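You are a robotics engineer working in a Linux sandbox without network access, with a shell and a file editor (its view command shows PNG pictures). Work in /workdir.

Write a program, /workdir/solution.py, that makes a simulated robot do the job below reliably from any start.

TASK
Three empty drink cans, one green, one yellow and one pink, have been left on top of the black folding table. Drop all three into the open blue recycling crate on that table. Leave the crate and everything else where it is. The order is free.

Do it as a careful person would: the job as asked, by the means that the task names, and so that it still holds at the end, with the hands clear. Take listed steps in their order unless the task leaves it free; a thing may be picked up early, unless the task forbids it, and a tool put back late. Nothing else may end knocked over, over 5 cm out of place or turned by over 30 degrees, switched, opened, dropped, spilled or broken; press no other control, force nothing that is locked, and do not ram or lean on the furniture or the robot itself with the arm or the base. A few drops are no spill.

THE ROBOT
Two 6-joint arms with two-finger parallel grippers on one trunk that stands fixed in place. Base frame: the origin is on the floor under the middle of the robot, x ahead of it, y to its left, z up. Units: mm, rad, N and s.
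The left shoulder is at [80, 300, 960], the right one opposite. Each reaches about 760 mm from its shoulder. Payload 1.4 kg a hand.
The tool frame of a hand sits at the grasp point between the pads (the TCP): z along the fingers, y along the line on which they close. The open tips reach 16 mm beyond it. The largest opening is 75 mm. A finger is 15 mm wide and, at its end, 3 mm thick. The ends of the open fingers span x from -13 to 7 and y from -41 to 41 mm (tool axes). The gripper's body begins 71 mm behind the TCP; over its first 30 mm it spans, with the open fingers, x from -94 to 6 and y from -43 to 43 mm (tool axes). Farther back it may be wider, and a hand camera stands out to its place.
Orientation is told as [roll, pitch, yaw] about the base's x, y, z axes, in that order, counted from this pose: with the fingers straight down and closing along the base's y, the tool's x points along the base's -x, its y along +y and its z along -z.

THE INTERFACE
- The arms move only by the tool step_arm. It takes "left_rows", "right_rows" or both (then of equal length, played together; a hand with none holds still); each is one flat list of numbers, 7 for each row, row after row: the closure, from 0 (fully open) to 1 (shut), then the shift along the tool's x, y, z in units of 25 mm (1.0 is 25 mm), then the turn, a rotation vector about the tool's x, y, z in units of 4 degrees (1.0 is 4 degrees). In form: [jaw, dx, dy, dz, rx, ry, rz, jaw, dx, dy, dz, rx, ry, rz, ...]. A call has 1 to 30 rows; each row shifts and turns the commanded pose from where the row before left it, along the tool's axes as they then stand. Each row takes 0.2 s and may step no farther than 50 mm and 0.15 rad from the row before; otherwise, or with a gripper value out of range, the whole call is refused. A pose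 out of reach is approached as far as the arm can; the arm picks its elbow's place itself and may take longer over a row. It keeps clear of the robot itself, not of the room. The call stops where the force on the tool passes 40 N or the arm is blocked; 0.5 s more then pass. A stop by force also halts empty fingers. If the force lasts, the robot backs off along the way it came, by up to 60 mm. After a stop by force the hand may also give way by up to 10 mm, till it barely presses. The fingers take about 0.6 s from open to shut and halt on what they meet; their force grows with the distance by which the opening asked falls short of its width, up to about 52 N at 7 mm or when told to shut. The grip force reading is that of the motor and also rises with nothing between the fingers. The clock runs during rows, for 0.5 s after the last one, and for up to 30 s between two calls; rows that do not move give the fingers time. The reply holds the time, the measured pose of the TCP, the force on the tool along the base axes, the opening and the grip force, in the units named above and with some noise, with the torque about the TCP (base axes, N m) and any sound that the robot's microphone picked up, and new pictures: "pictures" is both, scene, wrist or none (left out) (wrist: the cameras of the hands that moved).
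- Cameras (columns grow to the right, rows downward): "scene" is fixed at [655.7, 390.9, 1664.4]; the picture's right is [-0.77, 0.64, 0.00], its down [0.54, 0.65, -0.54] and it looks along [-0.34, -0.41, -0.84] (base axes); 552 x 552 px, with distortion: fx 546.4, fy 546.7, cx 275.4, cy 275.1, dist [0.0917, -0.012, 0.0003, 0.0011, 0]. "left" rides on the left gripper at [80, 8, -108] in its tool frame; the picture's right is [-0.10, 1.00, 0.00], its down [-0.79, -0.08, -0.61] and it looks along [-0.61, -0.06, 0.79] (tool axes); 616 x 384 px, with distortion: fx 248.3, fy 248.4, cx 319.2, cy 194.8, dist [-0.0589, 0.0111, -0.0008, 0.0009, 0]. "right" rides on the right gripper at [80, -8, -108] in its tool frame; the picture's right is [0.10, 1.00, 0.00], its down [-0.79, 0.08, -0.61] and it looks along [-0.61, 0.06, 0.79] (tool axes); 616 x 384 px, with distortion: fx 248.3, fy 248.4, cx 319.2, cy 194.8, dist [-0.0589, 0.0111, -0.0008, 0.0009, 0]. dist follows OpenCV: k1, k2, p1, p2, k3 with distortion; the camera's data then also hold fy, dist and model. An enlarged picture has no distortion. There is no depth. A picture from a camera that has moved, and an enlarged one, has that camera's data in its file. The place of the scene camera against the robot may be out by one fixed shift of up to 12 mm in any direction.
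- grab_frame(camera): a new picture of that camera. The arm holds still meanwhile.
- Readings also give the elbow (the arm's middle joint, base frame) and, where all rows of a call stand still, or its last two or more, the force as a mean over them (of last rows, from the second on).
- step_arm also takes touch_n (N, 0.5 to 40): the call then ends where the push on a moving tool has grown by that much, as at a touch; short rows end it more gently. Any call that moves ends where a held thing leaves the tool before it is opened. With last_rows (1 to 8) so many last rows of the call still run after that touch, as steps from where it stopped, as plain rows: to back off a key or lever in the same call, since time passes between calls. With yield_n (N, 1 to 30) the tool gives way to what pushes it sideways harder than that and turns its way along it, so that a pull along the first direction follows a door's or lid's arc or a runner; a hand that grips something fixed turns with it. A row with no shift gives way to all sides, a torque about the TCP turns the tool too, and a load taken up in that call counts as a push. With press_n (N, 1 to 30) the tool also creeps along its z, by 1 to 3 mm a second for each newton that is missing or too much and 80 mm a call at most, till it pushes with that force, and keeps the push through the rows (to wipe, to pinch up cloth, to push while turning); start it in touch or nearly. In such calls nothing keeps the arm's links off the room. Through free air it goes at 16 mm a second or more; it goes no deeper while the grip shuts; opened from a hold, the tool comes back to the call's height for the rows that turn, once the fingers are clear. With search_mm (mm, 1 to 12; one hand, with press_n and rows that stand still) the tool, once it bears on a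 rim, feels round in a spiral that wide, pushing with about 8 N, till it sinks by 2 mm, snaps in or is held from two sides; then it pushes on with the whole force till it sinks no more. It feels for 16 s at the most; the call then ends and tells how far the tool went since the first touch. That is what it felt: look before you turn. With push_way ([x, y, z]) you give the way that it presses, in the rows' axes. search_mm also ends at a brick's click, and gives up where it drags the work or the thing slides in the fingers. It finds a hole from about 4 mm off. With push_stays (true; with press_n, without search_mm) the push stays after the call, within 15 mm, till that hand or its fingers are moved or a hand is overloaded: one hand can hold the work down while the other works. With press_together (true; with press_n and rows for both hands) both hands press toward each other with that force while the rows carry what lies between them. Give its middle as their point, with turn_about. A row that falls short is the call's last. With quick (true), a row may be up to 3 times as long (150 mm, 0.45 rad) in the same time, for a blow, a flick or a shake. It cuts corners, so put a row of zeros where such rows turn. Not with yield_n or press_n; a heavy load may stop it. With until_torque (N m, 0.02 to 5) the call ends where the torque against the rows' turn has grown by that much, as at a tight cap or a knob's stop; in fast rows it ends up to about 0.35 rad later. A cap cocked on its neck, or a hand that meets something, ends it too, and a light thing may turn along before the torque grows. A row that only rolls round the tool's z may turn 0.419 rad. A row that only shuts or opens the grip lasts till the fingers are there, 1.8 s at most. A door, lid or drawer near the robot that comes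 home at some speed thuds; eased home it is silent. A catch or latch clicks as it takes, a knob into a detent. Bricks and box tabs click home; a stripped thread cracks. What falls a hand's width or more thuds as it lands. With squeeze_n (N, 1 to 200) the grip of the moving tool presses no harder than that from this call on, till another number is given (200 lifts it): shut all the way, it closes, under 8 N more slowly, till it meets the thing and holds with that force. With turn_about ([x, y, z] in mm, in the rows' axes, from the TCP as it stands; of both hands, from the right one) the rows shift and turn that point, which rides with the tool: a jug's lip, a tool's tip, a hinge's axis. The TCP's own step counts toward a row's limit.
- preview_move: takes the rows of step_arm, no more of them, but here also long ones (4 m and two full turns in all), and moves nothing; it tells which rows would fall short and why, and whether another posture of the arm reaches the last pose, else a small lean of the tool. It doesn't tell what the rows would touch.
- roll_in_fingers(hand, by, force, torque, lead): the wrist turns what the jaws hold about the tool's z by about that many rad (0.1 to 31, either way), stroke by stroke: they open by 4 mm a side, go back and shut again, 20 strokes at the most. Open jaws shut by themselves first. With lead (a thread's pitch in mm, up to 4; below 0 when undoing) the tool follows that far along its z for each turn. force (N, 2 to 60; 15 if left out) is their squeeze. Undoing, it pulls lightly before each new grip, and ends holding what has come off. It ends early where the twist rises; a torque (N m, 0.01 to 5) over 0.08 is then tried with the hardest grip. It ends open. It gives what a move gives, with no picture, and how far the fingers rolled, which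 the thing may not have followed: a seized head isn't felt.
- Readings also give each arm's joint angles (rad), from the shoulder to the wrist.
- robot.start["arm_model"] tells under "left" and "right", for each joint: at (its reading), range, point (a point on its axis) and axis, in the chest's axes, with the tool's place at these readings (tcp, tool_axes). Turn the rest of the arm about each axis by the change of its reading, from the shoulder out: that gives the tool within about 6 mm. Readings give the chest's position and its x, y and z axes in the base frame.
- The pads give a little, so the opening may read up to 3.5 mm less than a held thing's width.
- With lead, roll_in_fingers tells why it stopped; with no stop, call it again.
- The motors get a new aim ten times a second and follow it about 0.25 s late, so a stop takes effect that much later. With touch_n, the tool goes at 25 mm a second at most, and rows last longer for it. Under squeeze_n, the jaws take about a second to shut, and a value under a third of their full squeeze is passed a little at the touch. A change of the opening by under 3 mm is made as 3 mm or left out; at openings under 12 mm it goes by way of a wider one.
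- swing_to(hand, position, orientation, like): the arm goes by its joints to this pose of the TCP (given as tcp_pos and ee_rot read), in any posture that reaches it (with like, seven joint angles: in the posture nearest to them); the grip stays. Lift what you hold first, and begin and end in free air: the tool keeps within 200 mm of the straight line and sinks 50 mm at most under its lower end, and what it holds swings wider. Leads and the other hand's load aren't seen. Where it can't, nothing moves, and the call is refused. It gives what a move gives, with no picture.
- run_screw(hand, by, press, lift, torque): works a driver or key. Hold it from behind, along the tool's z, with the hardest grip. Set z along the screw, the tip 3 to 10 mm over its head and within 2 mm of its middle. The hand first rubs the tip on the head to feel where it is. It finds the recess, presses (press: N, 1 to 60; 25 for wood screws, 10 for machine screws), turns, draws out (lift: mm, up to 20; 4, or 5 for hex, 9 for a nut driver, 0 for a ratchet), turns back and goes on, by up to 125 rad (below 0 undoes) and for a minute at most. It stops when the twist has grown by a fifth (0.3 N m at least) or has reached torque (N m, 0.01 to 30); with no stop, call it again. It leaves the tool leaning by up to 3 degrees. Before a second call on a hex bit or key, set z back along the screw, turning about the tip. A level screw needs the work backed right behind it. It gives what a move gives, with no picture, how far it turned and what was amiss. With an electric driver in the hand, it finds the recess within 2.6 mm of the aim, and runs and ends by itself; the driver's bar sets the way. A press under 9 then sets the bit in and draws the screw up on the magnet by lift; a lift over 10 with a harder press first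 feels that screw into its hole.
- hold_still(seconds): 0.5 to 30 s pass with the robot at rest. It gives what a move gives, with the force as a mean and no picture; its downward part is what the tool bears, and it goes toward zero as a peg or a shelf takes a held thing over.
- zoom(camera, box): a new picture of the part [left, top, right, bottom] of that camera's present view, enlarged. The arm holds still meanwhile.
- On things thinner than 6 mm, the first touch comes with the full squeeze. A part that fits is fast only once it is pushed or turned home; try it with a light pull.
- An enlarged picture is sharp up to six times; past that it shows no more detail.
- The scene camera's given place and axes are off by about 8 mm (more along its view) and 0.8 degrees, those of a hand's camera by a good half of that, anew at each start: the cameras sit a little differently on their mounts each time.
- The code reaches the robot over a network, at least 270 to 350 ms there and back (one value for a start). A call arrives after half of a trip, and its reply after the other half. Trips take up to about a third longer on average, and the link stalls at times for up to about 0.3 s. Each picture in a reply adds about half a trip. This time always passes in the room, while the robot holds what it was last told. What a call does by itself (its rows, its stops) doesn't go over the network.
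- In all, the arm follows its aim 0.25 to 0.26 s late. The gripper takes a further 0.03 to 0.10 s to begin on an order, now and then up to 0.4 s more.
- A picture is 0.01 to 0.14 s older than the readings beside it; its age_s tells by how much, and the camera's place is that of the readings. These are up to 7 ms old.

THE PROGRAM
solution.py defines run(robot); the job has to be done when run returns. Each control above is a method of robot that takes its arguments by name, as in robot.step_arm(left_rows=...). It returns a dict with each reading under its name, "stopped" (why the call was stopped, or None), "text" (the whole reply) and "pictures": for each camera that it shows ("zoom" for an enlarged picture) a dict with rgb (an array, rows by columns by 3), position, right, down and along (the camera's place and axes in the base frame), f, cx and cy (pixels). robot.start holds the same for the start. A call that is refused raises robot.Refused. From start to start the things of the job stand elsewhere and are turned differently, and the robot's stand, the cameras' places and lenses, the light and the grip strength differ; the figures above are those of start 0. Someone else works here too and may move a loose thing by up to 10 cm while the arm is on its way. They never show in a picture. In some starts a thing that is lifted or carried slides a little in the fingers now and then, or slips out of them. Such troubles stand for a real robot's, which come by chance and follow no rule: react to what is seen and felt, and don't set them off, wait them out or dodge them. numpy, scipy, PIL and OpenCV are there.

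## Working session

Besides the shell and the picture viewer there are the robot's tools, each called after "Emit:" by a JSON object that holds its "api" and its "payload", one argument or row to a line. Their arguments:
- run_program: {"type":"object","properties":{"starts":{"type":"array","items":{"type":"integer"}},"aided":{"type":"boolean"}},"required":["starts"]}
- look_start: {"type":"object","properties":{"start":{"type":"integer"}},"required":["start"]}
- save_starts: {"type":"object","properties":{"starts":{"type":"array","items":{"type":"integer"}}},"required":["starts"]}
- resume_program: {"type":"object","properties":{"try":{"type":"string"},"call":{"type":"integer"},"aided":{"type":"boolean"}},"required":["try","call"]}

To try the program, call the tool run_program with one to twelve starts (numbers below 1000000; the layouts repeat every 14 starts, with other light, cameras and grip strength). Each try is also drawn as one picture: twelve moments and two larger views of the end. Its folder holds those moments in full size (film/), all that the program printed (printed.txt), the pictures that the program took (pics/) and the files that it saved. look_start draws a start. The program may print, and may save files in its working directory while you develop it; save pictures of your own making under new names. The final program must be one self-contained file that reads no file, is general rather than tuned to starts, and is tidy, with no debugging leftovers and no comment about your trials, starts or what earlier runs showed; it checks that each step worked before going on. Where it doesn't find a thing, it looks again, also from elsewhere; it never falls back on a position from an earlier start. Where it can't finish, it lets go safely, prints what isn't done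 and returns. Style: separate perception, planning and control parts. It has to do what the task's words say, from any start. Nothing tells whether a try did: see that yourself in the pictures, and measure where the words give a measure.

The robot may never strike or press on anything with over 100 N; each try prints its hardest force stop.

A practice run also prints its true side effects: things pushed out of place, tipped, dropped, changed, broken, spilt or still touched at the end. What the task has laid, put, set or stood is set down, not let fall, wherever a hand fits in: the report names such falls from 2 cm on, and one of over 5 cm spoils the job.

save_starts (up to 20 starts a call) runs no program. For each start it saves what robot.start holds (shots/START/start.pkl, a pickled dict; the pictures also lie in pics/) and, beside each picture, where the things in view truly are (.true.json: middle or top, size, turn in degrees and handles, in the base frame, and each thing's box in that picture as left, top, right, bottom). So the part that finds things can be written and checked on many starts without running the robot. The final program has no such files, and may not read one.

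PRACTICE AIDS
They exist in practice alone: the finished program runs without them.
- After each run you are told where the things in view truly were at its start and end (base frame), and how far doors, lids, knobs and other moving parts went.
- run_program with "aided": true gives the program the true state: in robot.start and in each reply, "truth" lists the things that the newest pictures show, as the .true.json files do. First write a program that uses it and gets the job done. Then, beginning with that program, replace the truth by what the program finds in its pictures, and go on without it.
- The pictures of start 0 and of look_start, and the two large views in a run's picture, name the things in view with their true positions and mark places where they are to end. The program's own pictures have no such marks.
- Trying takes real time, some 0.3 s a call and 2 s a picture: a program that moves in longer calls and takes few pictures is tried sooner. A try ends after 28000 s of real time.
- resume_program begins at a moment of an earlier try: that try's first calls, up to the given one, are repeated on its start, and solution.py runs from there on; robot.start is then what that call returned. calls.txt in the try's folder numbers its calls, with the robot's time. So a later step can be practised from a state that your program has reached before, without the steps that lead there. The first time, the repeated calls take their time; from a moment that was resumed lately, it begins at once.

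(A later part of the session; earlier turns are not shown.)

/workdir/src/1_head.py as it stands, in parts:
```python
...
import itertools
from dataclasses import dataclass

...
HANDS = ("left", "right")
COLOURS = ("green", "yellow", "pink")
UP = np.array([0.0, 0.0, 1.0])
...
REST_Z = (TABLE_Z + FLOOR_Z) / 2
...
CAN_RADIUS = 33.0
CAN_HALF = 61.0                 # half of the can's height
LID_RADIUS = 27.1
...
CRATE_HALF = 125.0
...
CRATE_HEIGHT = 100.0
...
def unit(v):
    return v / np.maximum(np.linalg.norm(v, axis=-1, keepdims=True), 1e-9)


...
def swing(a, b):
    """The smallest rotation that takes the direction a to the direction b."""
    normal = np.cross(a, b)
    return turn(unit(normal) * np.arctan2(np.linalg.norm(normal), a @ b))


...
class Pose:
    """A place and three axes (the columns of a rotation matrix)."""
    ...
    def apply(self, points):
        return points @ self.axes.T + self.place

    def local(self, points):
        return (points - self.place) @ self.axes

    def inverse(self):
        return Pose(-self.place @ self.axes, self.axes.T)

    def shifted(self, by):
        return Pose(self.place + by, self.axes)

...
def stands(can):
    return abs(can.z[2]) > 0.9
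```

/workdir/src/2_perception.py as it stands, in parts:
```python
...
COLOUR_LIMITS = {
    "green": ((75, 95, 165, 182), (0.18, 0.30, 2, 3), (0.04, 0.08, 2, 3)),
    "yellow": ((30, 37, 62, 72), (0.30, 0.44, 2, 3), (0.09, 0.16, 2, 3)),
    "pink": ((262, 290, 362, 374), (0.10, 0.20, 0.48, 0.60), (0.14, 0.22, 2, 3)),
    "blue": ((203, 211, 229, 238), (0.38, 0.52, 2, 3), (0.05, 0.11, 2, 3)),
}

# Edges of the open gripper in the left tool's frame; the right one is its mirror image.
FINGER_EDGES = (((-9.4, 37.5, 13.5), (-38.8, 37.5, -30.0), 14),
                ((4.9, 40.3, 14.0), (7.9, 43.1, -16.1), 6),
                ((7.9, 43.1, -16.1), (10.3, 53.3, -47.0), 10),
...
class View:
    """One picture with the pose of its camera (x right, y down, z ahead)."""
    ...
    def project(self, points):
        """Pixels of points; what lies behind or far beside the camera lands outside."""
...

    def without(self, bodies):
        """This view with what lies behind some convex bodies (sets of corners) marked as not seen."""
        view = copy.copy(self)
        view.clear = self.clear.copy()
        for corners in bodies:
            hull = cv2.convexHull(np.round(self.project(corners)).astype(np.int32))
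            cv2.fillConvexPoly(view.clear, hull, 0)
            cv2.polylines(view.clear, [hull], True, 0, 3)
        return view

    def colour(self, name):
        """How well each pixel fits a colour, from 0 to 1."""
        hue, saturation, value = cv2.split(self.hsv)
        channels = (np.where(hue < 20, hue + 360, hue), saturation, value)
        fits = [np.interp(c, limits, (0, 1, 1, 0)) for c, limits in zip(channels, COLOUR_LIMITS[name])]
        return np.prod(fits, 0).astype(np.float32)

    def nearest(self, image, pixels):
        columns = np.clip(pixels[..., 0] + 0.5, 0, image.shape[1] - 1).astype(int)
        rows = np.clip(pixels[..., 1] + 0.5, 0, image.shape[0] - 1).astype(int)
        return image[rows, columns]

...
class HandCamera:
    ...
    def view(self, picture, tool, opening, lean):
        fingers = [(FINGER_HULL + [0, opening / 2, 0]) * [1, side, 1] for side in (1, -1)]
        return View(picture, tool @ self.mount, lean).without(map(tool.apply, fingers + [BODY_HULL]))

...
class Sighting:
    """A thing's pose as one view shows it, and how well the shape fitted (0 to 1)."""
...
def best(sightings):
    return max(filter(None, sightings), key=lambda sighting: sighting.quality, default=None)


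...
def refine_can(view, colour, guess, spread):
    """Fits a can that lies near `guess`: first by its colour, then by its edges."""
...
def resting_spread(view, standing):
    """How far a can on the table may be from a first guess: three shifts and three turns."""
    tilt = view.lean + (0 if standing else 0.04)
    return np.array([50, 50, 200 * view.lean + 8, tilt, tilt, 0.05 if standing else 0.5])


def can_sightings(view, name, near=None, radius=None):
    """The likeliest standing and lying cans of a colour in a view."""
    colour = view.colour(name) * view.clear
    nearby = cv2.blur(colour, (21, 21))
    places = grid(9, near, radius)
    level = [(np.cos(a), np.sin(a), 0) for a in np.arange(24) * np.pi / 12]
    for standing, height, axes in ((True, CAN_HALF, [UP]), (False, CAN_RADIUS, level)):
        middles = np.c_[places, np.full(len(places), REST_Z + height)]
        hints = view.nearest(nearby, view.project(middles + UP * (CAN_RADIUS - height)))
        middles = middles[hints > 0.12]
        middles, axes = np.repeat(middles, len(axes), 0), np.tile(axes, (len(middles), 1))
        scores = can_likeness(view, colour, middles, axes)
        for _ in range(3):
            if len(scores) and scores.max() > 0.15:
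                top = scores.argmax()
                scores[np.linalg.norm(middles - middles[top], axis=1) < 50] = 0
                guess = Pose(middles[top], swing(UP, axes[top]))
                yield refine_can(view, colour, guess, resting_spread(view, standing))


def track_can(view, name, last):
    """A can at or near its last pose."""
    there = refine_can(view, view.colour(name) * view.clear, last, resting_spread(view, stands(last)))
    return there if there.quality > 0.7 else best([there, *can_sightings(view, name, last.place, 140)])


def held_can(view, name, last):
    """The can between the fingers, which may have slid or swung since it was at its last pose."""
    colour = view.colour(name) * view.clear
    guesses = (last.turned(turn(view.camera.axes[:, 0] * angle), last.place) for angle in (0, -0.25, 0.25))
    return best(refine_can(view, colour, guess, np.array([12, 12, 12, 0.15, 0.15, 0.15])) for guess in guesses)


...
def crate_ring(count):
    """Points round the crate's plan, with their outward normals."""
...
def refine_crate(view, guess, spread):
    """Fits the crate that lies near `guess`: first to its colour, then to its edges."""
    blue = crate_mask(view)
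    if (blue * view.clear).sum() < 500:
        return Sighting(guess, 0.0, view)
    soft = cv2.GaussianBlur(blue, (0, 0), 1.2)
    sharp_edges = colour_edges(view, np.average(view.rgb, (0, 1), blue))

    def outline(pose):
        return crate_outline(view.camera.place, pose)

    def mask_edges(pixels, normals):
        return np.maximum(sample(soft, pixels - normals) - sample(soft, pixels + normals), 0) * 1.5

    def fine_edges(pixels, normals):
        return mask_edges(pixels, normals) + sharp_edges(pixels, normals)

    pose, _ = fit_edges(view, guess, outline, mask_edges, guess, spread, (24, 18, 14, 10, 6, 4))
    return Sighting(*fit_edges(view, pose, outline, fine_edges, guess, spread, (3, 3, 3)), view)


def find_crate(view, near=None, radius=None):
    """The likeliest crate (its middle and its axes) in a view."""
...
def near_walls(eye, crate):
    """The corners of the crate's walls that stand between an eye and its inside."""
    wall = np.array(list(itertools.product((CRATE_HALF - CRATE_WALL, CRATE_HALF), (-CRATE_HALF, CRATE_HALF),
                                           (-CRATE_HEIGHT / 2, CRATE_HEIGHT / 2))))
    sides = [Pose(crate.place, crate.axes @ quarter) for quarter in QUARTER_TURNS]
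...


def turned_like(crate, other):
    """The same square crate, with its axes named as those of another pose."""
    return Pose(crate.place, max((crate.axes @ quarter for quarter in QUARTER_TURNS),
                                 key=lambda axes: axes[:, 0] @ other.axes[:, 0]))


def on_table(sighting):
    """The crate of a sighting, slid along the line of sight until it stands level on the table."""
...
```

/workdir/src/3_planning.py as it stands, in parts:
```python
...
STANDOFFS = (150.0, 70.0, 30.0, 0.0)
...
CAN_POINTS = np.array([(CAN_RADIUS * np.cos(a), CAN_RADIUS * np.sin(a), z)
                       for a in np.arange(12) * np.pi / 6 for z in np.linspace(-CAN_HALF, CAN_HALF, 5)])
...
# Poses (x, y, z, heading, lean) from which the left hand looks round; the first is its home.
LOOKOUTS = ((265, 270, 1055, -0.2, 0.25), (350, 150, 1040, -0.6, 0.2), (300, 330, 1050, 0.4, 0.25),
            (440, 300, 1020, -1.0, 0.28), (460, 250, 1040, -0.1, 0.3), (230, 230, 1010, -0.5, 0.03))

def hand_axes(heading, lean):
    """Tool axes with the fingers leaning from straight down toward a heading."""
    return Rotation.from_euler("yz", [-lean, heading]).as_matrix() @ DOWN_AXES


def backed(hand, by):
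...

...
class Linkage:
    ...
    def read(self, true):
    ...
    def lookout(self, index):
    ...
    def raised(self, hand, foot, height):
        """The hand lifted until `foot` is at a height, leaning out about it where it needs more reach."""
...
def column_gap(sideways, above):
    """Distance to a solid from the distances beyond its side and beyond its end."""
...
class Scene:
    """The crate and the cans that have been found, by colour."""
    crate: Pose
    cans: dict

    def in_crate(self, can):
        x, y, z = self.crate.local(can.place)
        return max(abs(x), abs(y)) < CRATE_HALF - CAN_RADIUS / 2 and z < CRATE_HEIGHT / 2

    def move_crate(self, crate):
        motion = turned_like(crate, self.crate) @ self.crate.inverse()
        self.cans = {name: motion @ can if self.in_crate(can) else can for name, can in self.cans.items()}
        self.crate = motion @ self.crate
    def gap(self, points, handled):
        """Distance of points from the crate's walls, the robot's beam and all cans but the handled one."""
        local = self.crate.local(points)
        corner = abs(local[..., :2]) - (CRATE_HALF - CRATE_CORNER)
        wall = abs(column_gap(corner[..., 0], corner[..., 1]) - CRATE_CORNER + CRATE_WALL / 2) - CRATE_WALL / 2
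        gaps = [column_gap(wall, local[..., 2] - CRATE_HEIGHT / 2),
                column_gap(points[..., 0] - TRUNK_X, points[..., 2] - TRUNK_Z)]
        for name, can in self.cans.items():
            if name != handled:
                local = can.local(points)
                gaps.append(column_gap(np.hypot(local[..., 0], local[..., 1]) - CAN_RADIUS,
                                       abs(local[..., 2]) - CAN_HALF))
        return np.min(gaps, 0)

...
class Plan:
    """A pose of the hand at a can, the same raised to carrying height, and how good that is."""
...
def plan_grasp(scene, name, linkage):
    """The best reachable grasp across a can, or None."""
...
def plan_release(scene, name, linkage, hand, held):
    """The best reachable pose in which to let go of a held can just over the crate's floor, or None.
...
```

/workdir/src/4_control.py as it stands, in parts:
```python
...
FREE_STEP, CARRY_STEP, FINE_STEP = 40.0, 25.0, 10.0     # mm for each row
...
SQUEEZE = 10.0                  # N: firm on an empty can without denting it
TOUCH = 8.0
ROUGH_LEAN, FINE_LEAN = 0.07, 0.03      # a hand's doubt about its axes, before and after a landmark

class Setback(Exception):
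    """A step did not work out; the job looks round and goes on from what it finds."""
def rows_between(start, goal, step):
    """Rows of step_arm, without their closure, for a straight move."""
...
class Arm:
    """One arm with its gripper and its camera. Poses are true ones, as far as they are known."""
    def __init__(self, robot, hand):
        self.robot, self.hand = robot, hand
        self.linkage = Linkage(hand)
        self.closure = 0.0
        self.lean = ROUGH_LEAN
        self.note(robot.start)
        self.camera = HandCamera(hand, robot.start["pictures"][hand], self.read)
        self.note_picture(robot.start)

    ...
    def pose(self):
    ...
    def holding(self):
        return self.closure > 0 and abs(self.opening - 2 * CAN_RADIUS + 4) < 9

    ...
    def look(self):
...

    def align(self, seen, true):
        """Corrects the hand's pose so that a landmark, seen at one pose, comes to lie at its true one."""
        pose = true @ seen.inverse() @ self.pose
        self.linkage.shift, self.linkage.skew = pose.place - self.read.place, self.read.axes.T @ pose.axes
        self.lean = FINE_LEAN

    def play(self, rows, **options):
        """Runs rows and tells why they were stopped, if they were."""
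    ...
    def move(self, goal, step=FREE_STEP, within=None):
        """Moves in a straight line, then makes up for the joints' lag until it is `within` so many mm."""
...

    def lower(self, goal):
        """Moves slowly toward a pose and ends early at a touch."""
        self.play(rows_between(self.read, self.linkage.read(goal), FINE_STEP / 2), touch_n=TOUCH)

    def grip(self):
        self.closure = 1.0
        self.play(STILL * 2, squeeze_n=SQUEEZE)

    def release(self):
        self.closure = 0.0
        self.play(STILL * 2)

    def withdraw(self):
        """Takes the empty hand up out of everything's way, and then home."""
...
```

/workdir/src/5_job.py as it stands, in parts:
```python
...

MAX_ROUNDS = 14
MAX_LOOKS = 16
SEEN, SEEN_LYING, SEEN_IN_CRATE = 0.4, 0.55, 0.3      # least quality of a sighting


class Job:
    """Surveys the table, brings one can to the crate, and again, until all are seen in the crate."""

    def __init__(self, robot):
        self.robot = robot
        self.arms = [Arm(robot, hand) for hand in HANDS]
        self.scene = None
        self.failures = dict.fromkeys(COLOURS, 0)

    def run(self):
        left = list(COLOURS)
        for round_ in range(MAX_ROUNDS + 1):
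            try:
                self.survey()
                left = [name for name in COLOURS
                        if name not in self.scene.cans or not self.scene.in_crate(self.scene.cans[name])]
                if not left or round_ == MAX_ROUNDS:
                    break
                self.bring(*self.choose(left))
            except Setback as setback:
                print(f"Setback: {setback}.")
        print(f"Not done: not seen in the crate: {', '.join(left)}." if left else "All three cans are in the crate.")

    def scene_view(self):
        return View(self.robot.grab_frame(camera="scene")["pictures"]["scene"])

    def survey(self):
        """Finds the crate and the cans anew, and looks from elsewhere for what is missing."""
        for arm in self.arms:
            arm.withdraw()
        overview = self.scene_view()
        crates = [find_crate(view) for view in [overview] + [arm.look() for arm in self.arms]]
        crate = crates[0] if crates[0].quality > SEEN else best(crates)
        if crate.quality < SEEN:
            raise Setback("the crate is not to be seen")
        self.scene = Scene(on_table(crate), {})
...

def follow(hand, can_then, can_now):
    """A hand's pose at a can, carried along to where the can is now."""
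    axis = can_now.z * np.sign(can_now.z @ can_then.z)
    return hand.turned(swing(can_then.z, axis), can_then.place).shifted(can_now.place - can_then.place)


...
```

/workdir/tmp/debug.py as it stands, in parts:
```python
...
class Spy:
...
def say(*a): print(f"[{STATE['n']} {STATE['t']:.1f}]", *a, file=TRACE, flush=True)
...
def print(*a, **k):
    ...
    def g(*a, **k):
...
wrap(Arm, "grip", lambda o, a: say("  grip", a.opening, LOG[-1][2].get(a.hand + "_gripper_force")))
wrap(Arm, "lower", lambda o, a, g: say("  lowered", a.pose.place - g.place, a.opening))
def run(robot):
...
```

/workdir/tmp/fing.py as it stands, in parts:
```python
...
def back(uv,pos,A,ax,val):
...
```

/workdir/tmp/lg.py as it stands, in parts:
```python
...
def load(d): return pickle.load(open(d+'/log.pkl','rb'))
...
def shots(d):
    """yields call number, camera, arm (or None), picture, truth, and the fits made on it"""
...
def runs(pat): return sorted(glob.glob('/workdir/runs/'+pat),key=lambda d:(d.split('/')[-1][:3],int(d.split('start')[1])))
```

View /workdir/tmp/a.png

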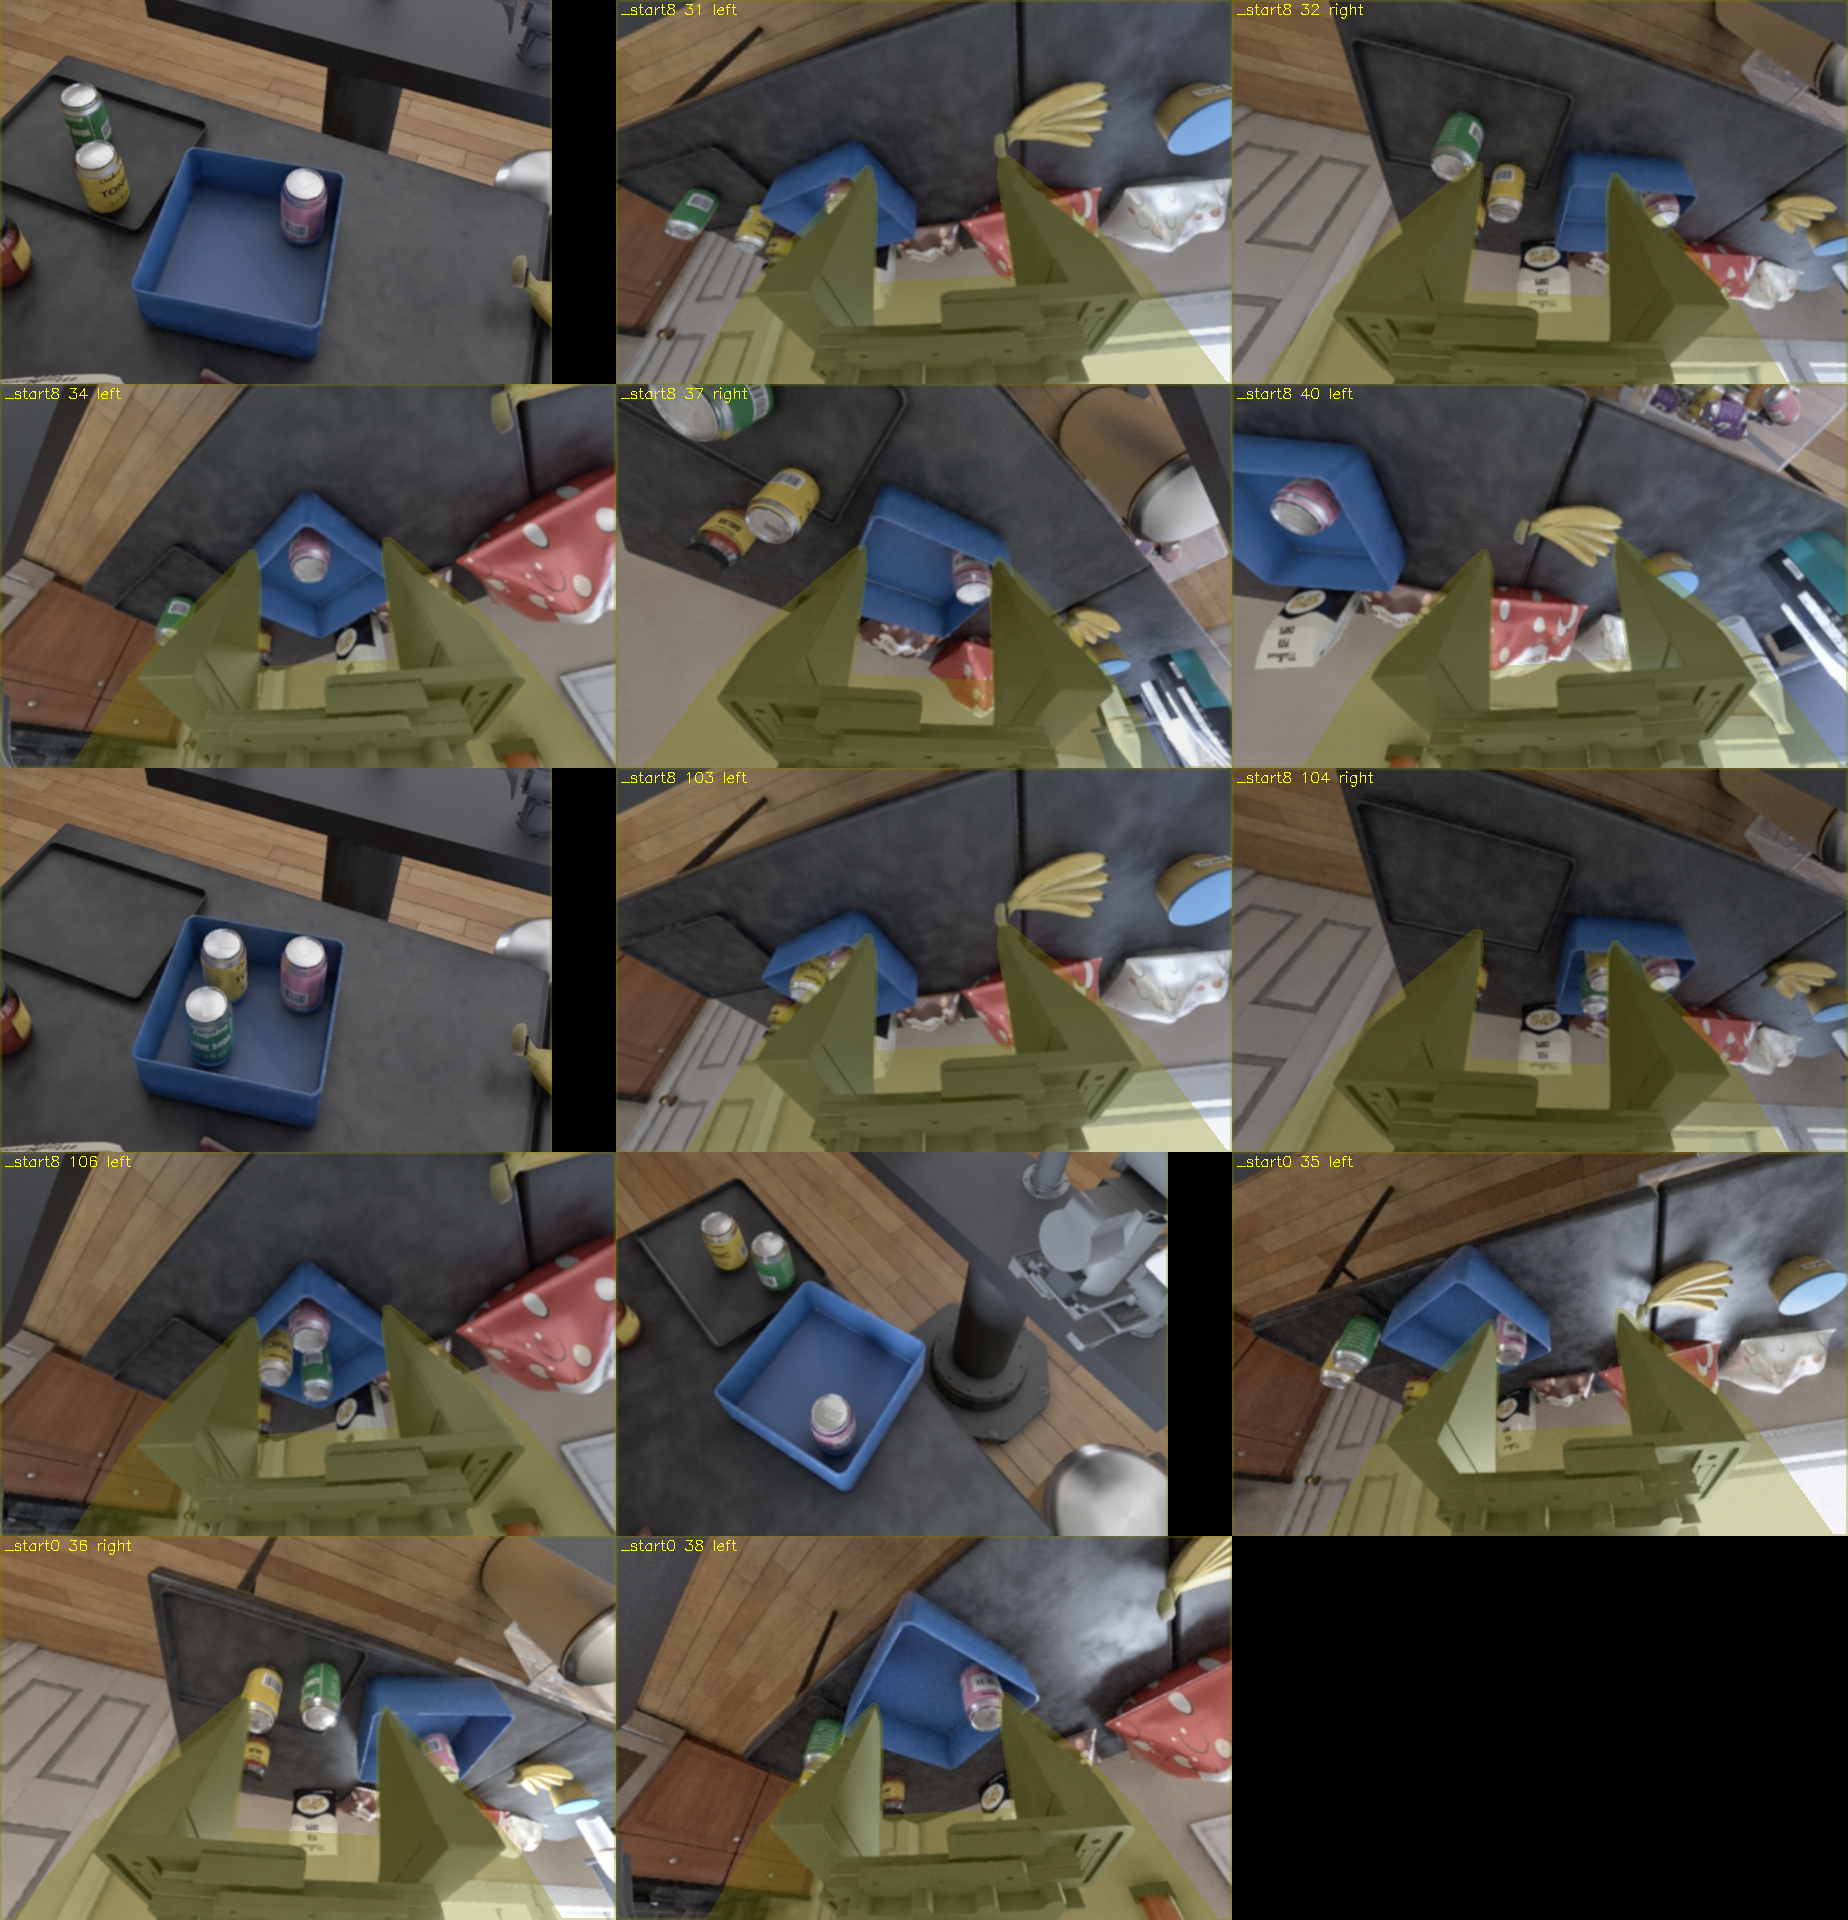

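```bash
cd /workdir/tmp && cat > u3.py <<'EOF'
from lg import *
from multiprocessing import Pool
cv2.setNumThreads(1)
def area(v,name,crate):
    ring=crate_ring(4)[0]*0.94+UP*50
    m=np.zeros_like(v.clear);cv2.fillConvexPoly(m,cv2.convexHull(np.round(v.project(crate.apply(ring))).astype(np.int32)),1)
    c=cv2.erode(v.colour(name),np.ones((2,2)))
    return (c*m*v.clear).sum()*(v.camera.local(crate.place)[2]/v.focal[0])**2
def one(d):
    out=[];done=[]
    tr=open(d+'/trace.txt').read().split('\n');ev=[];sv=[]
    for l in tr:
        m=re.search(r'CHOOSE \w+ (\w+)',l)
        if m: name=m[1]
        m=re.search(r'\[(\d+) .*lowered',l)
        if m: ev.append((int(m[1]),name))
        m=re.search(r'\[(\d+) .*crate left q',l)
        if m: sv.append(int(m[1]))
    L=load(d);names=[l for l in L if l[0]!='fit']
    for n,c,a,P,T,fits in shots(d):
        k=[s for s in sv if s-2<=n<=s and names[s][1].get('camera')=='right']
        if not k: continue
        v=a.view() if a else View(P)
        s=find_crate(v)
        inside=[nm for m,nm in ev if m<n]
        for name in COLOURS:
            q=best(x for x in can_sightings(v.without(near_walls(v.camera.place,s.pose)),name,s.pose.place,125)) if c=='scene' else None
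            out.append((d[-7:],n,c,name,name in inside,area(v,name,s.pose),q.quality if q else 0))
    return out
if __name__=='__main__':
    with Pool(2) as p: R=sum(p.map(one,runs('009_*')),[])
    for c in ('scene','left','right'):
        for name in COLOURS:
            for ins in (True,False):
                A=[r[5] for r in R if r[2:5]==(c,name,ins)];Q=[r[6] for r in R if r[2:5]==(c,name,ins)]
                print(c,name,ins,len(A),np.percentile(A,[0,10,50,90,100]).round(),np.percentile(Q,[0,10,50,90,100]).round(2).tolist())
EOF
python u3.py
```

```text
scene green True 31 [   0.  286. 1404. 1858. 2130.] [0.0, 0.04, 0.48, 0.7, 0.76]
scene green False 17 [0. 0. 0. 0. 0.] [0.0, 0.0, 0.0, 0.0, 0.0]
scene yellow True 12 [ 128.  542. 1545. 2169. 3661.] [0.0, 0.27, 0.6, 0.81, 0.82]
scene yellow False 36 [0. 0. 0. 0. 0.] [0.0, 0.0, 0.0, 0.0, 0.0]
scene pink True 29 [   0.  691. 1359. 2039. 2430.] [0.0, 0.15, 0.58, 0.92, 0.99]
scene pink False 19 [0. 0. 0. 0. 2.] [0.0, 0.0, 0.0, 0.0, 0.0]
left green True 31 [   0.   60. 1947. 2794. 2965.] [0.0, 0.0, 0.0, 0.0, 0.0]
left green False 17 [0. 0. 0. 0. 0.] [0.0, 0.0, 0.0, 0.0, 0.0]
left yellow True 12 [   0.    0. 1369. 2350. 2796.] [0.0, 0.0, 0.0, 0.0, 0.0]
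left yellow False 36 [0. 0. 0. 0. 0.] [0.0, 0.0, 0.0, 0.0, 0.0]
left pink True 29 [ 240.  414. 1369. 2655. 2807.] [0.0, 0.0, 0.0, 0.0, 0.0]
left pink False 19 [0. 0. 0. 0. 0.] [0.0, 0.0, 0.0, 0.0, 0.0]
right green True 31 [   0.    5.  275. 1452. 2490.] [0.0, 0.0, 0.0, 0.0, 0.0]
right green False 17 [0. 0. 0. 0. 0.] [0.0, 0.0, 0.0, 0.0, 0.0]
right yellow True 12 [   0.   11.  691. 1583. 1600.] [0.0, 0.0, 0.0, 0.0, 0.0]
right yellow False 36 [0. 0. 0. 0. 0.] [0.0, 0.0, 0.0, 0.0, 0.0]
right pink True 29 [  41.  567. 1285. 3692. 4077.] [0.0, 0.0, 0.0, 0.0, 0.0]
right pink False 19 [0. 0. 0. 0. 0.] [0.0, 0.0, 0.0, 0.0, 0.0]
```

```bash
cd /workdir/tmp && cat > u4.py <<'EOF'
from lg import *
import lg
from multiprocessing import Pool
cv2.setNumThreads(1)
base=View.colour
def wide(self,name):
    hue,sat,val=cv2.split(self.hsv)
    c=base(self,name)
    if MODE==1:
        lim={'green':(75,95,195,208),'pink':(232,246,362,374),'yellow':(30,37,110,150)}[name]
        return np.maximum(c,0.8*np.interp(np.where(hue<20,hue+360,hue),lim,(0,1,1,0))*np.interp(sat,(0.08,0.18),(0,1))).astype(np.float32)
    if MODE==2:
        # near the colour and not crate
        near=cv2.dilate(cv2.erode(c,np.ones((2,2))),np.ones((41,41)))
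        nb=(1-np.interp(hue,(196,208,232,244),(0,1,1,0))*np.interp(sat,(0.25,0.45),(0,1)))*(1-self.pale)
        return np.maximum(c,0.8*near*nb).astype(np.float32)
    return c
def one(d):
    global MODE
    out=[];T0=layout(int(d.split('start')[1]))
    L=[l for l in load(d) if l[0]!='fit']
    sc=[(n,P,T) for n,c,a,P,T,fits in shots(d) if c=='scene' and n+1<len(L) and L[n+1][1].get('camera')=='left']
    n,P,T=sc[-1];v=View(P);View.colour=base;s=find_crate(v);off=s.pose.place-np.r_[T0['crate'][:2],790]
    cans=[np.array(t['centre'])+off for t in T if t['name']=='empty can']
    View.colour=wide
    for name in COLOURS:
        row=[]
        for MODE in (0,1,2):
            q=best(can_sightings(v.without(near_walls(v.camera.place,s.pose)),name,s.pose.place,125))
            row.append(f'{q.quality:.2f} {min(np.linalg.norm(q.pose.place-c) for c in cans):3.0f} {"s" if stands(q.pose) else "L"}' if q else '    -     ')
        out.append(f'{d[-7:]} {name:6} '+' | '.join(row))
    View.colour=base
    return out
if __name__=='__main__':
    with Pool(2) as p: print('\n'.join(sum(p.map(one,runs('00[89]_*')),[])))
EOF
python u4.py
```

```text
_start0 green  0.67  13 s | 0.73  13 s | 0.79  13 s
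_start0 yellow 0.66   4 s | 0.76   4 s | 0.86   4 s
_start0 pink   0.24  17 s | 0.21  18 s | 0.45   3 s
_start1 green  0.73  14 s | 0.82  14 s | 0.84  14 s
_start1 yellow 0.86   9 s | 0.77   9 s | 0.86  10 s
_start1 pink   0.58  10 s | 0.54  10 s | 0.62  10 s
_start2 green  0.62   9 s | 0.52   9 s | 0.60   9 s
_start2 yellow 0.61   8 s | 0.57   8 s | 0.60   8 s
_start2 pink   0.83  10 s | 0.67  10 s | 0.59  10 s
_start3 green  0.64  13 s | 0.79  14 s | 0.72  14 s
_start3 yellow 0.59   8 s | 0.73   7 s | 0.77   8 s
_start3 pink   0.21  12 s | 0.65   9 s | 0.67   9 s
_start4 green  0.74   3 s | 0.67   4 s | 0.75   4 s
_start4 yellow 0.82   4 L | 0.91   3 L | 0.73   4 L
_start4 pink   0.58   4 s | 0.42   4 s | 0.27   2 s
_start5 green      -      |     -      |     -     
_start5 yellow     -      | 0.07   9 s | 0.22  54 L
_start5 pink       -      |     -      | 0.08  68 L
_start6 green  0.65   5 s | 0.64   5 s | 0.62   5 s
_start6 yellow 0.82   5 s | 0.72   5 s | 0.84   5 s
_start6 pink   0.58   7 s | 0.52   7 s | 0.50   8 s
_start7 green  0.60   3 s | 0.62   4 s | 0.67   5 s
_start7 yellow 0.59   2 s | 0.52   2 s | 0.73   2 s
_start7 pink   0.99   4 s | 0.96   4 s | 0.98   4 s
_start8 green  0.14   7 s | 0.41   8 s | 0.14  17 s
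_start8 yellow 0.67   2 s | 0.75   2 s | 0.74   1 s
_start8 pink   0.19  22 s | 0.79   8 s | 0.75   8 s
_start9 green  0.04  34 L | 0.30  10 s | 0.22  10 s
_start9 yellow 0.29   6 s | 0.55   5 s | 0.50   5 s
_start9 pink   0.91   8 s | 0.89   9 s | 0.93   8 s
start10 green  0.41  13 s | 0.45  13 s | 0.46  13 s
start10 yellow 0.43  11 s | 0.53  10 s | 0.79  10 s
start10 pink   0.64  15 s | 0.70  14 s | 0.72  14 s
start11 green  0.44  13 s | 0.52  13 s | 0.52  13 s
start11 yellow 0.26   9 s | 0.43   8 s | 0.29  12 s
start11 pink   0.60  14 s | 0.62  14 s | 0.70  14 s
start12 green  0.61   4 s | 0.52   6 s | 0.57   6 s
start12 yellow 0.70   6 s | 0.75   6 s | 0.78   6 s
start12 pink   0.72   4 s | 0.72   3 s | 0.68   3 s
start13 green  0.16  24 L | 0.23  24 s | 0.25  51 s
start13 yellow 0.60  30 s | 0.42  30 s | 0.45  30 s
start13 pink   0.38  33 s | 0.42  35 s | 0.46  34 s
```

```bash
cd /workdir && python - <<'EOF'
def sub(p,a,b,new):
    s=open(p).read();i=s.index(a);j=s.index(b,i) if b else len(s);open(p,'w').write(s[:i]+new+s[j:])
def rep(p,a,b):
    s=open(p).read();assert a in s,a;open(p,'w').write(s.replace(a,b))
P,N,C,J=('src/2_perception.py','src/3_planning.py','src/4_control.py','src/5_job.py')
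rep(P,'''}

# Edges of the open gripper''','''}
# The hues to which the shiny labels shift where they mirror the crate.
TINTED_HUES = {"green": (75, 95, 195, 208), "yellow": (30, 37, 110, 150), "pink": (232, 246, 362, 374)}

# Edges of the open gripper''')
sub(P,'    def colour(self, name):','    def nearest(','''    def colour(self, name, tinted=False):
        """How well each pixel fits a colour, from 0 to 1."""
        hue, saturation, value = cv2.split(self.hsv)
        hue = np.where(hue < 20, hue + 360, hue)
        fit = np.prod([np.interp(channel, limits, (0, 1, 1, 0))
                       for channel, limits in zip((hue, saturation, value), COLOUR_LIMITS[name])], 0)
        if tinted:
            fit = np.maximum(fit, np.interp(hue, TINTED_HUES[name], (0, 0.8, 0.8, 0))
                             * np.interp(saturation, (0.08, 0.18), (0, 1)))
        return (fit * self.clear).astype(np.float32)

''')
sub(P,'    def without(self','    def colour(self','''    def covered(self, corners):
        """The pixels that a convex body covers."""
        hull = cv2.convexHull(np.round(self.project(corners)).astype(np.int32))
        return cv2.fillConvexPoly(np.zeros_like(self.clear), hull, 1)

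    def without(self, bodies):
        """This view with what lies behind some convex bodies (sets of corners) marked as not seen."""
        view = copy.copy(self)
        for corners in bodies:
            view.clear = view.clear * (1 - cv2.dilate(self.covered(corners), np.ones((5, 5), np.uint8)))
        return view

''')
rep(P,'''def can_sightings(view, name, near=None, radius=None):
    """The likeliest standing and lying cans of a colour in a view."""
    colour = view.colour(name) * view.clear
''','''def can_sightings(view, colour, near=None, radius=None):
    """The likeliest standing and lying cans in a view, given how well its pixels fit their colour."""
''')
sub(P,'    there = refine_can(view, view.colour(name)','def held_can','''    colour = view.colour(name)
    there = refine_can(view, colour, last, resting_spread(view, stands(last)))
    return there if there.quality > 0.7 else best([there, *can_sightings(view, colour, last.place, 140)])


''')
rep(P,"    colour = view.colour(name) * view.clear\n","    colour = view.colour(name)\n")
rep(P,"if (blue * view.clear).sum() < 500:","if blue.sum() < 500:")
rep(P,'''def turned_like(''','''def label_in_crate(view, name, crate):
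    """The area (mm2) of a colour that shows through the crate's opening."""
    opening = view.covered(crate.apply(0.94 * crate_ring(4)[0] + UP * CRATE_HEIGHT / 2))
    pixels = (cv2.erode(view.colour(name), np.ones((2, 2), np.uint8)) * opening).sum()
    return pixels * (view.camera.local(crate.place)[2] / view.focal[0]) ** 2


def sightings_in_crate(view, name, crate):
    view = view.without(near_walls(view.camera.place, crate))
    return can_sightings(view, view.colour(name, tinted=True), crate.place, CRATE_HALF)


def turned_like(''')
sub(N,'LOOKOUTS = ','def hand_axes','''LOOKOUTS = ((245, 270, 1060, -0.3, 0.39), (370, 140, 1050, -0.6, 0.3), (260, 330, 1050, 0.35, 0.33),
            (440, 300, 1020, -1.0, 0.33), (460, 250, 1040, -0.1, 0.33), (230, 230, 1010, -0.5, 0.03))


''')
rep(C,"TOUCH = 8.0\nROUGH_LEAN, FINE_LEAN = 0.07, 0.03      # a hand's doubt about its axes, before and after a landmark",
"TOUCH = 15.0                    # N: above the joints' friction\n# How far a hand's axes may be off: as read, once aligned with the crate, and with a can close by.\nREAD_LEAN, ROUGH_LEAN, FINE_LEAN = 0.07, 0.045, 0.025")
rep(C,"        self.lean = ROUGH_LEAN\n","        self.lean = READ_LEAN\n")
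rep(C,"    def align(self, seen, true):","    def align(self, seen, true, lean):")
rep(C,"        self.lean = FINE_LEAN\n","        self.lean = min(self.lean, lean)\n")
rep(C,"return self.closure > 0 and abs(self.opening - 2 * CAN_RADIUS + 4) < 9","return self.closure > 0 and 1.6 * LID_RADIUS < self.opening < 2 * CAN_RADIUS + 4")
sub(C,'    def lower(self, goal):','    def grip(self)','''    def lower(self, goal):
        """Takes a held can slowly down to a pose, and tells whether it got there.

        The joints' friction can pass for a touch, so only the second touch ends the way.
        """
        touches = 0
        for _ in range(4):
            if touches < 2 and self.holding and self.pose.place[2] > goal.place[2] + 3:
                rows = rows_between(self.read, self.linkage.read(goal), FINE_STEP / 2)
                touches += bool(self.play(rows, touch_n=TOUCH))
        return self.pose.place[2] < goal.place[2] + 15

''')
sub(J,'MAX_ROUNDS = ','def follow(','''MAX_ROUNDS = 14
MAX_LOOKS = 20
SEEN, SEEN_LYING = 0.4, 0.55    # the least quality of a sighting
SEEN_AREA = 120.0               # mm2 of a label in the crate


class Job:
    """Surveys the table, brings one can to the crate, and again, until all are seen in the crate."""

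    def __init__(self, robot):
        self.robot = robot
        self.arms = [Arm(robot, hand) for hand in HANDS]
        self.scene = None
        self.released = {}          # where cans were let go, in the crate's frame
        self.attempts = dict.fromkeys(COLOURS, 0)

    def run(self):
        left = list(COLOURS)
        for round_ in range(MAX_ROUNDS + 1):
            try:
                self.survey()
                left = [name for name in COLOURS
                        if name not in self.scene.cans or not self.scene.in_crate(self.scene.cans[name])]
                if not left or round_ == MAX_ROUNDS:
                    break
                self.bring(*self.choose(left))
            except Setback as setback:
                print(f"Setback: {setback}.")
        print(f"Not done: not seen in the crate: {', '.join(left)}." if left else "All three cans are in the crate.")

    def scene_view(self):
        return View(self.robot.grab_frame(camera="scene")["pictures"]["scene"])

    def survey(self):
        """Finds the crate and the cans anew, and looks from elsewhere for what is missing."""
        for arm in self.arms:
            arm.withdraw()
        views = [self.scene_view()] + [arm.look() for arm in self.arms]
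        crate = find_crate(views[0])
        if crate.quality < SEEN:
            crate = best(map(find_crate, views[1:]))
        if crate.quality < SEEN:
            raise Setback("the crate is not to be seen")
        self.scene = Scene(turned_like(on_table(crate), self.scene.crate) if self.scene else on_table(crate), {})
        for arm in self.arms:
            if arm.lean == READ_LEAN:
                self.align_with_crate(arm, find_crate(arm.view(), self.scene.crate.place, 90))
        self.note_cans([views[0]] + [arm.view() for arm in self.arms])
        for index, arm in itertools.product(range(1, len(LOOKOUTS)), self.arms):
            if len(self.scene.cans) < len(COLOURS):
                arm.move(arm.linkage.lookout(index))
                self.note_cans([arm.look()])
                arm.withdraw()

    def align_with_crate(self, arm, sighting):
        if sighting.quality > SEEN:
            arm.align(turned_like(sighting.pose, self.scene.crate), self.scene.crate, ROUGH_LEAN)

    def note_cans(self, views):
        """Adds the cans that some views show to the scene, looking into the crate first."""
        for name in COLOURS:
            if name not in self.scene.cans:
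                found = self.find_in_crate(views, name) or self.find_on_table(views, name)
                if found:
                    self.scene.cans[name] = found.pose

    def find_in_crate(self, views, name):
        """A can whose label shows in the crate. Where its shape doesn't, it is taken to be where it was let go."""
        crate = self.scene.crate
        views = [view for view in views if label_in_crate(view, name, crate) > SEEN_AREA]
        if not views:
            return None
        assumed = Sighting(crate @ self.released[name], 0.5, None) if name in self.released else Sighting(crate, 0, None)
        return best([assumed] + [sighting for view in views for sighting in sightings_in_crate(view, name, crate)
                                 if self.scene.in_crate(sighting.pose)])

    def find_on_table(self, views, name):
        return best(sighting for view in views for sighting in can_sightings(view, view.colour(name))
                    if sighting.quality > (SEEN if stands(sighting.pose) else SEEN_LYING))

    def choose(self, names):
        """The can and the arm with the most promising grasp."""
        options = []
        for name, arm in itertools.product(names, self.arms):
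            plan = name in self.scene.cans and plan_grasp(self.scene, name, arm.linkage)
            if plan:
                distance = np.linalg.norm(plan.hand.place - arm.linkage.shoulder)
                options.append((plan.score - 0.03 * distance - 8 * self.attempts[name], name, arm))
        if not options:
            raise Setback(f"no grasp for {', '.join(names)}")
        _, name, arm = max(options, key=lambda option: option[0])
        return arm, name

    def bring(self, arm, name):
        """Takes one can to the crate. If that fails with the can still in hand, it is put back."""
        self.attempts[name] += 1
        grasp = self.close_in(arm, name)
        held = arm.pose.inverse() @ self.scene.cans[name]
        arm.grip()
        if not arm.holding:
            arm.release()
            raise Setback(f"the fingers missed the {name} can")
        try:
            arm.move(grasp.raised, CARRY_STEP, within=8)
            self.deliver(arm, name, held)
        finally:
            if arm.holding:
                arm.move(arm.linkage.raised(arm.pose, arm.pose.place, grasp.raised.place[2]) or arm.pose, CARRY_STEP)
                arm.move(grasp.raised, CARRY_STEP)
                arm.lower(grasp.hand)
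                arm.release()

    def watch_can(self, arm, name, last):
        """Looks for a can near its last pose. A standing can also tells the hand which way is up.

        Returns the can's pose, or None, and how far (mm) the look was from what was expected.
        """
        sighting = track_can(arm.look(), name, last)
        if sighting.quality < SEEN:
            return None, np.inf
        can = sighting.pose
        surprise = np.linalg.norm(can.place - last.place) + 200 * np.linalg.norm(np.cross(can.z, last.z))
        if stands(can):
            place = np.r_[can.place[:2], REST_Z + CAN_HALF]
            arm.align(can, Pose(place, swing(can.z, unit(can.z + 2 * UP)) @ can.axes),
                      FINE_LEAN if surprise < 12 else ROUGH_LEAN)
            can = Pose(place, swing(can.z, UP) @ can.axes)
        return can, surprise

    def close_in(self, arm, name):
        """Brings the open fingers round a can stage by stage, looking at each. Returns the plan followed.

        The fingers pass the can's top only after two looks from just outside have shown it at rest.
        """
        plan, misses = None, 0
        for _ in range(MAX_LOOKS):
            last = self.scene.cans[name]
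            if plan is None:
                plan, planned, stage, looks = plan_grasp(self.scene, name, arm.linkage), last, 0, 0
                if plan is None:
                    raise Setback(f"no grasp for the {name} can")
            grasp = follow(plan.hand, planned, last)
            inside = stage > 1
            arm.move(backed(grasp, STANDOFFS[stage]), FINE_STEP if inside else FREE_STEP, within=4 if stage else None)
            can, surprise = self.watch_can(arm, name, last)
            if can is None:
                misses += 1
                if misses > 2:
                    raise Setback(f"the {name} can is not where it was")
                stage, looks = max(stage - 1, 0), 0
                continue
            self.scene.cans[name] = can
            looks += 1
            miss = abs(backed(follow(plan.hand, planned, can), STANDOFFS[stage]).local(arm.pose.place))
            if np.linalg.norm(can.place - planned.place) > 25 or abs(can.z @ planned.z) < 0.95:
                if inside:
                    arm.move(backed(grasp, STANDOFFS[1]), FINE_STEP)
                plan = None
            elif inside and miss[1] > 7:
                stage, looks = 1, 0
            elif surprise < 12 and (stage == 0 or (miss[1] < 2.5 and max(miss) < 7 and (inside or looks > 1))):
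                if stage == len(STANDOFFS) - 1:
                    return Plan(arm.pose, plan.raised.shifted(can.place - planned.place), plan.score)
                stage, looks = stage + 1, 0
        raise Setback(f"the hand did not settle on the {name} can")

    def watch_crate(self, arm, name, held):
        """Looks at the held can and at the crate under it. Returns the can's pose in the hand."""
        view = arm.look()
        can = held_can(view, name, arm.pose @ held)
        if can.quality > SEEN:
            held = arm.pose.inverse() @ can.pose
        before = self.scene.crate
        crate = find_crate(self.scene_view(), before.place, 140)
        if crate.quality > SEEN:
            self.scene.move_crate(on_table(crate))
        steady = np.linalg.norm(self.scene.crate.place - before.place) < 8
        if steady:
            view = view.without([(arm.pose @ held).apply(CAN_POINTS * 1.1)])
            self.align_with_crate(arm, refine_crate(view, self.scene.crate, [15, 15, 4, 0.012, 0.012, 0.03]))
        return held, steady

    def deliver(self, arm, name, held):
        """Carries a can over a free place in the crate, checks the aim by sight, lowers it and lets go."""
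        steady = False
        for _ in range(8):
            plan = plan_release(self.scene, name, arm.linkage, arm.pose, held)
            if plan is None:
                raise Setback("no free place in the crate within reach")
            aimed = steady and np.linalg.norm(plan.raised.place - arm.pose.place) < 45
            arm.move(plan.raised, CARRY_STEP)
            if aimed:
                arrived = arm.lower(plan.hand)
                if not arm.holding:
                    break
                if arrived:
                    arm.release()
                    self.released[name] = self.scene.crate.inverse() @ arm.pose @ held
                    return
                self.scene.blocked.append(arm.pose @ held)
                arm.move(plan.raised, CARRY_STEP)
            held, steady = self.watch_crate(arm, name, held)
        raise Setback(f"the {name} can " + ("found no way into the crate" if arm.holding else "slipped out"))


''')
rep(N,'''    """The crate and the cans that have been found, by colour."""
    crate: Pose
    cans: dict
''','''    """The crate, the cans that have been found (by colour), and poses at which a can met something."""
    crate: Pose
    cans: dict = field(default_factory=dict)
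    blocked: list = field(default_factory=list)
''')
rep(N,'''        for name, can in self.cans.items():
            if name != handled:
                local = can.local(points)
                gaps.append(column_gap(np.hypot(local[..., 0], local[..., 1]) - CAN_RADIUS,
                                       abs(local[..., 2]) - CAN_HALF))
''','''        for can in [can for name, can in self.cans.items() if name != handled] + self.blocked:
            local = can.local(points)
            gaps.append(column_gap(np.hypot(local[..., 0], local[..., 1]) - CAN_RADIUS, abs(local[..., 2]) - CAN_HALF))
''')
rep('src/1_head.py',"import dataclass","import dataclass, field")
rep(J,"else on_table(crate), {})","else on_table(crate))")
rep('tmp/debug.py','lambda o, a, g: say("  lowered", a.pose.place - g.place, a.opening)','lambda o, a, g: say("  lowered", a.pose.place - g.place, a.opening, o)')
EOF
./build.sh tmp/debug.py; rm -f trace.txt; cd tmp; python plan_t.py | head -3
```

```text
[True, True, True, True, True, True]
[True, True, True, True, True, True]
0 green right grasp gap 28 27 27 | slot [ 60. -60. -40.] 25 25 gap 22 26
```

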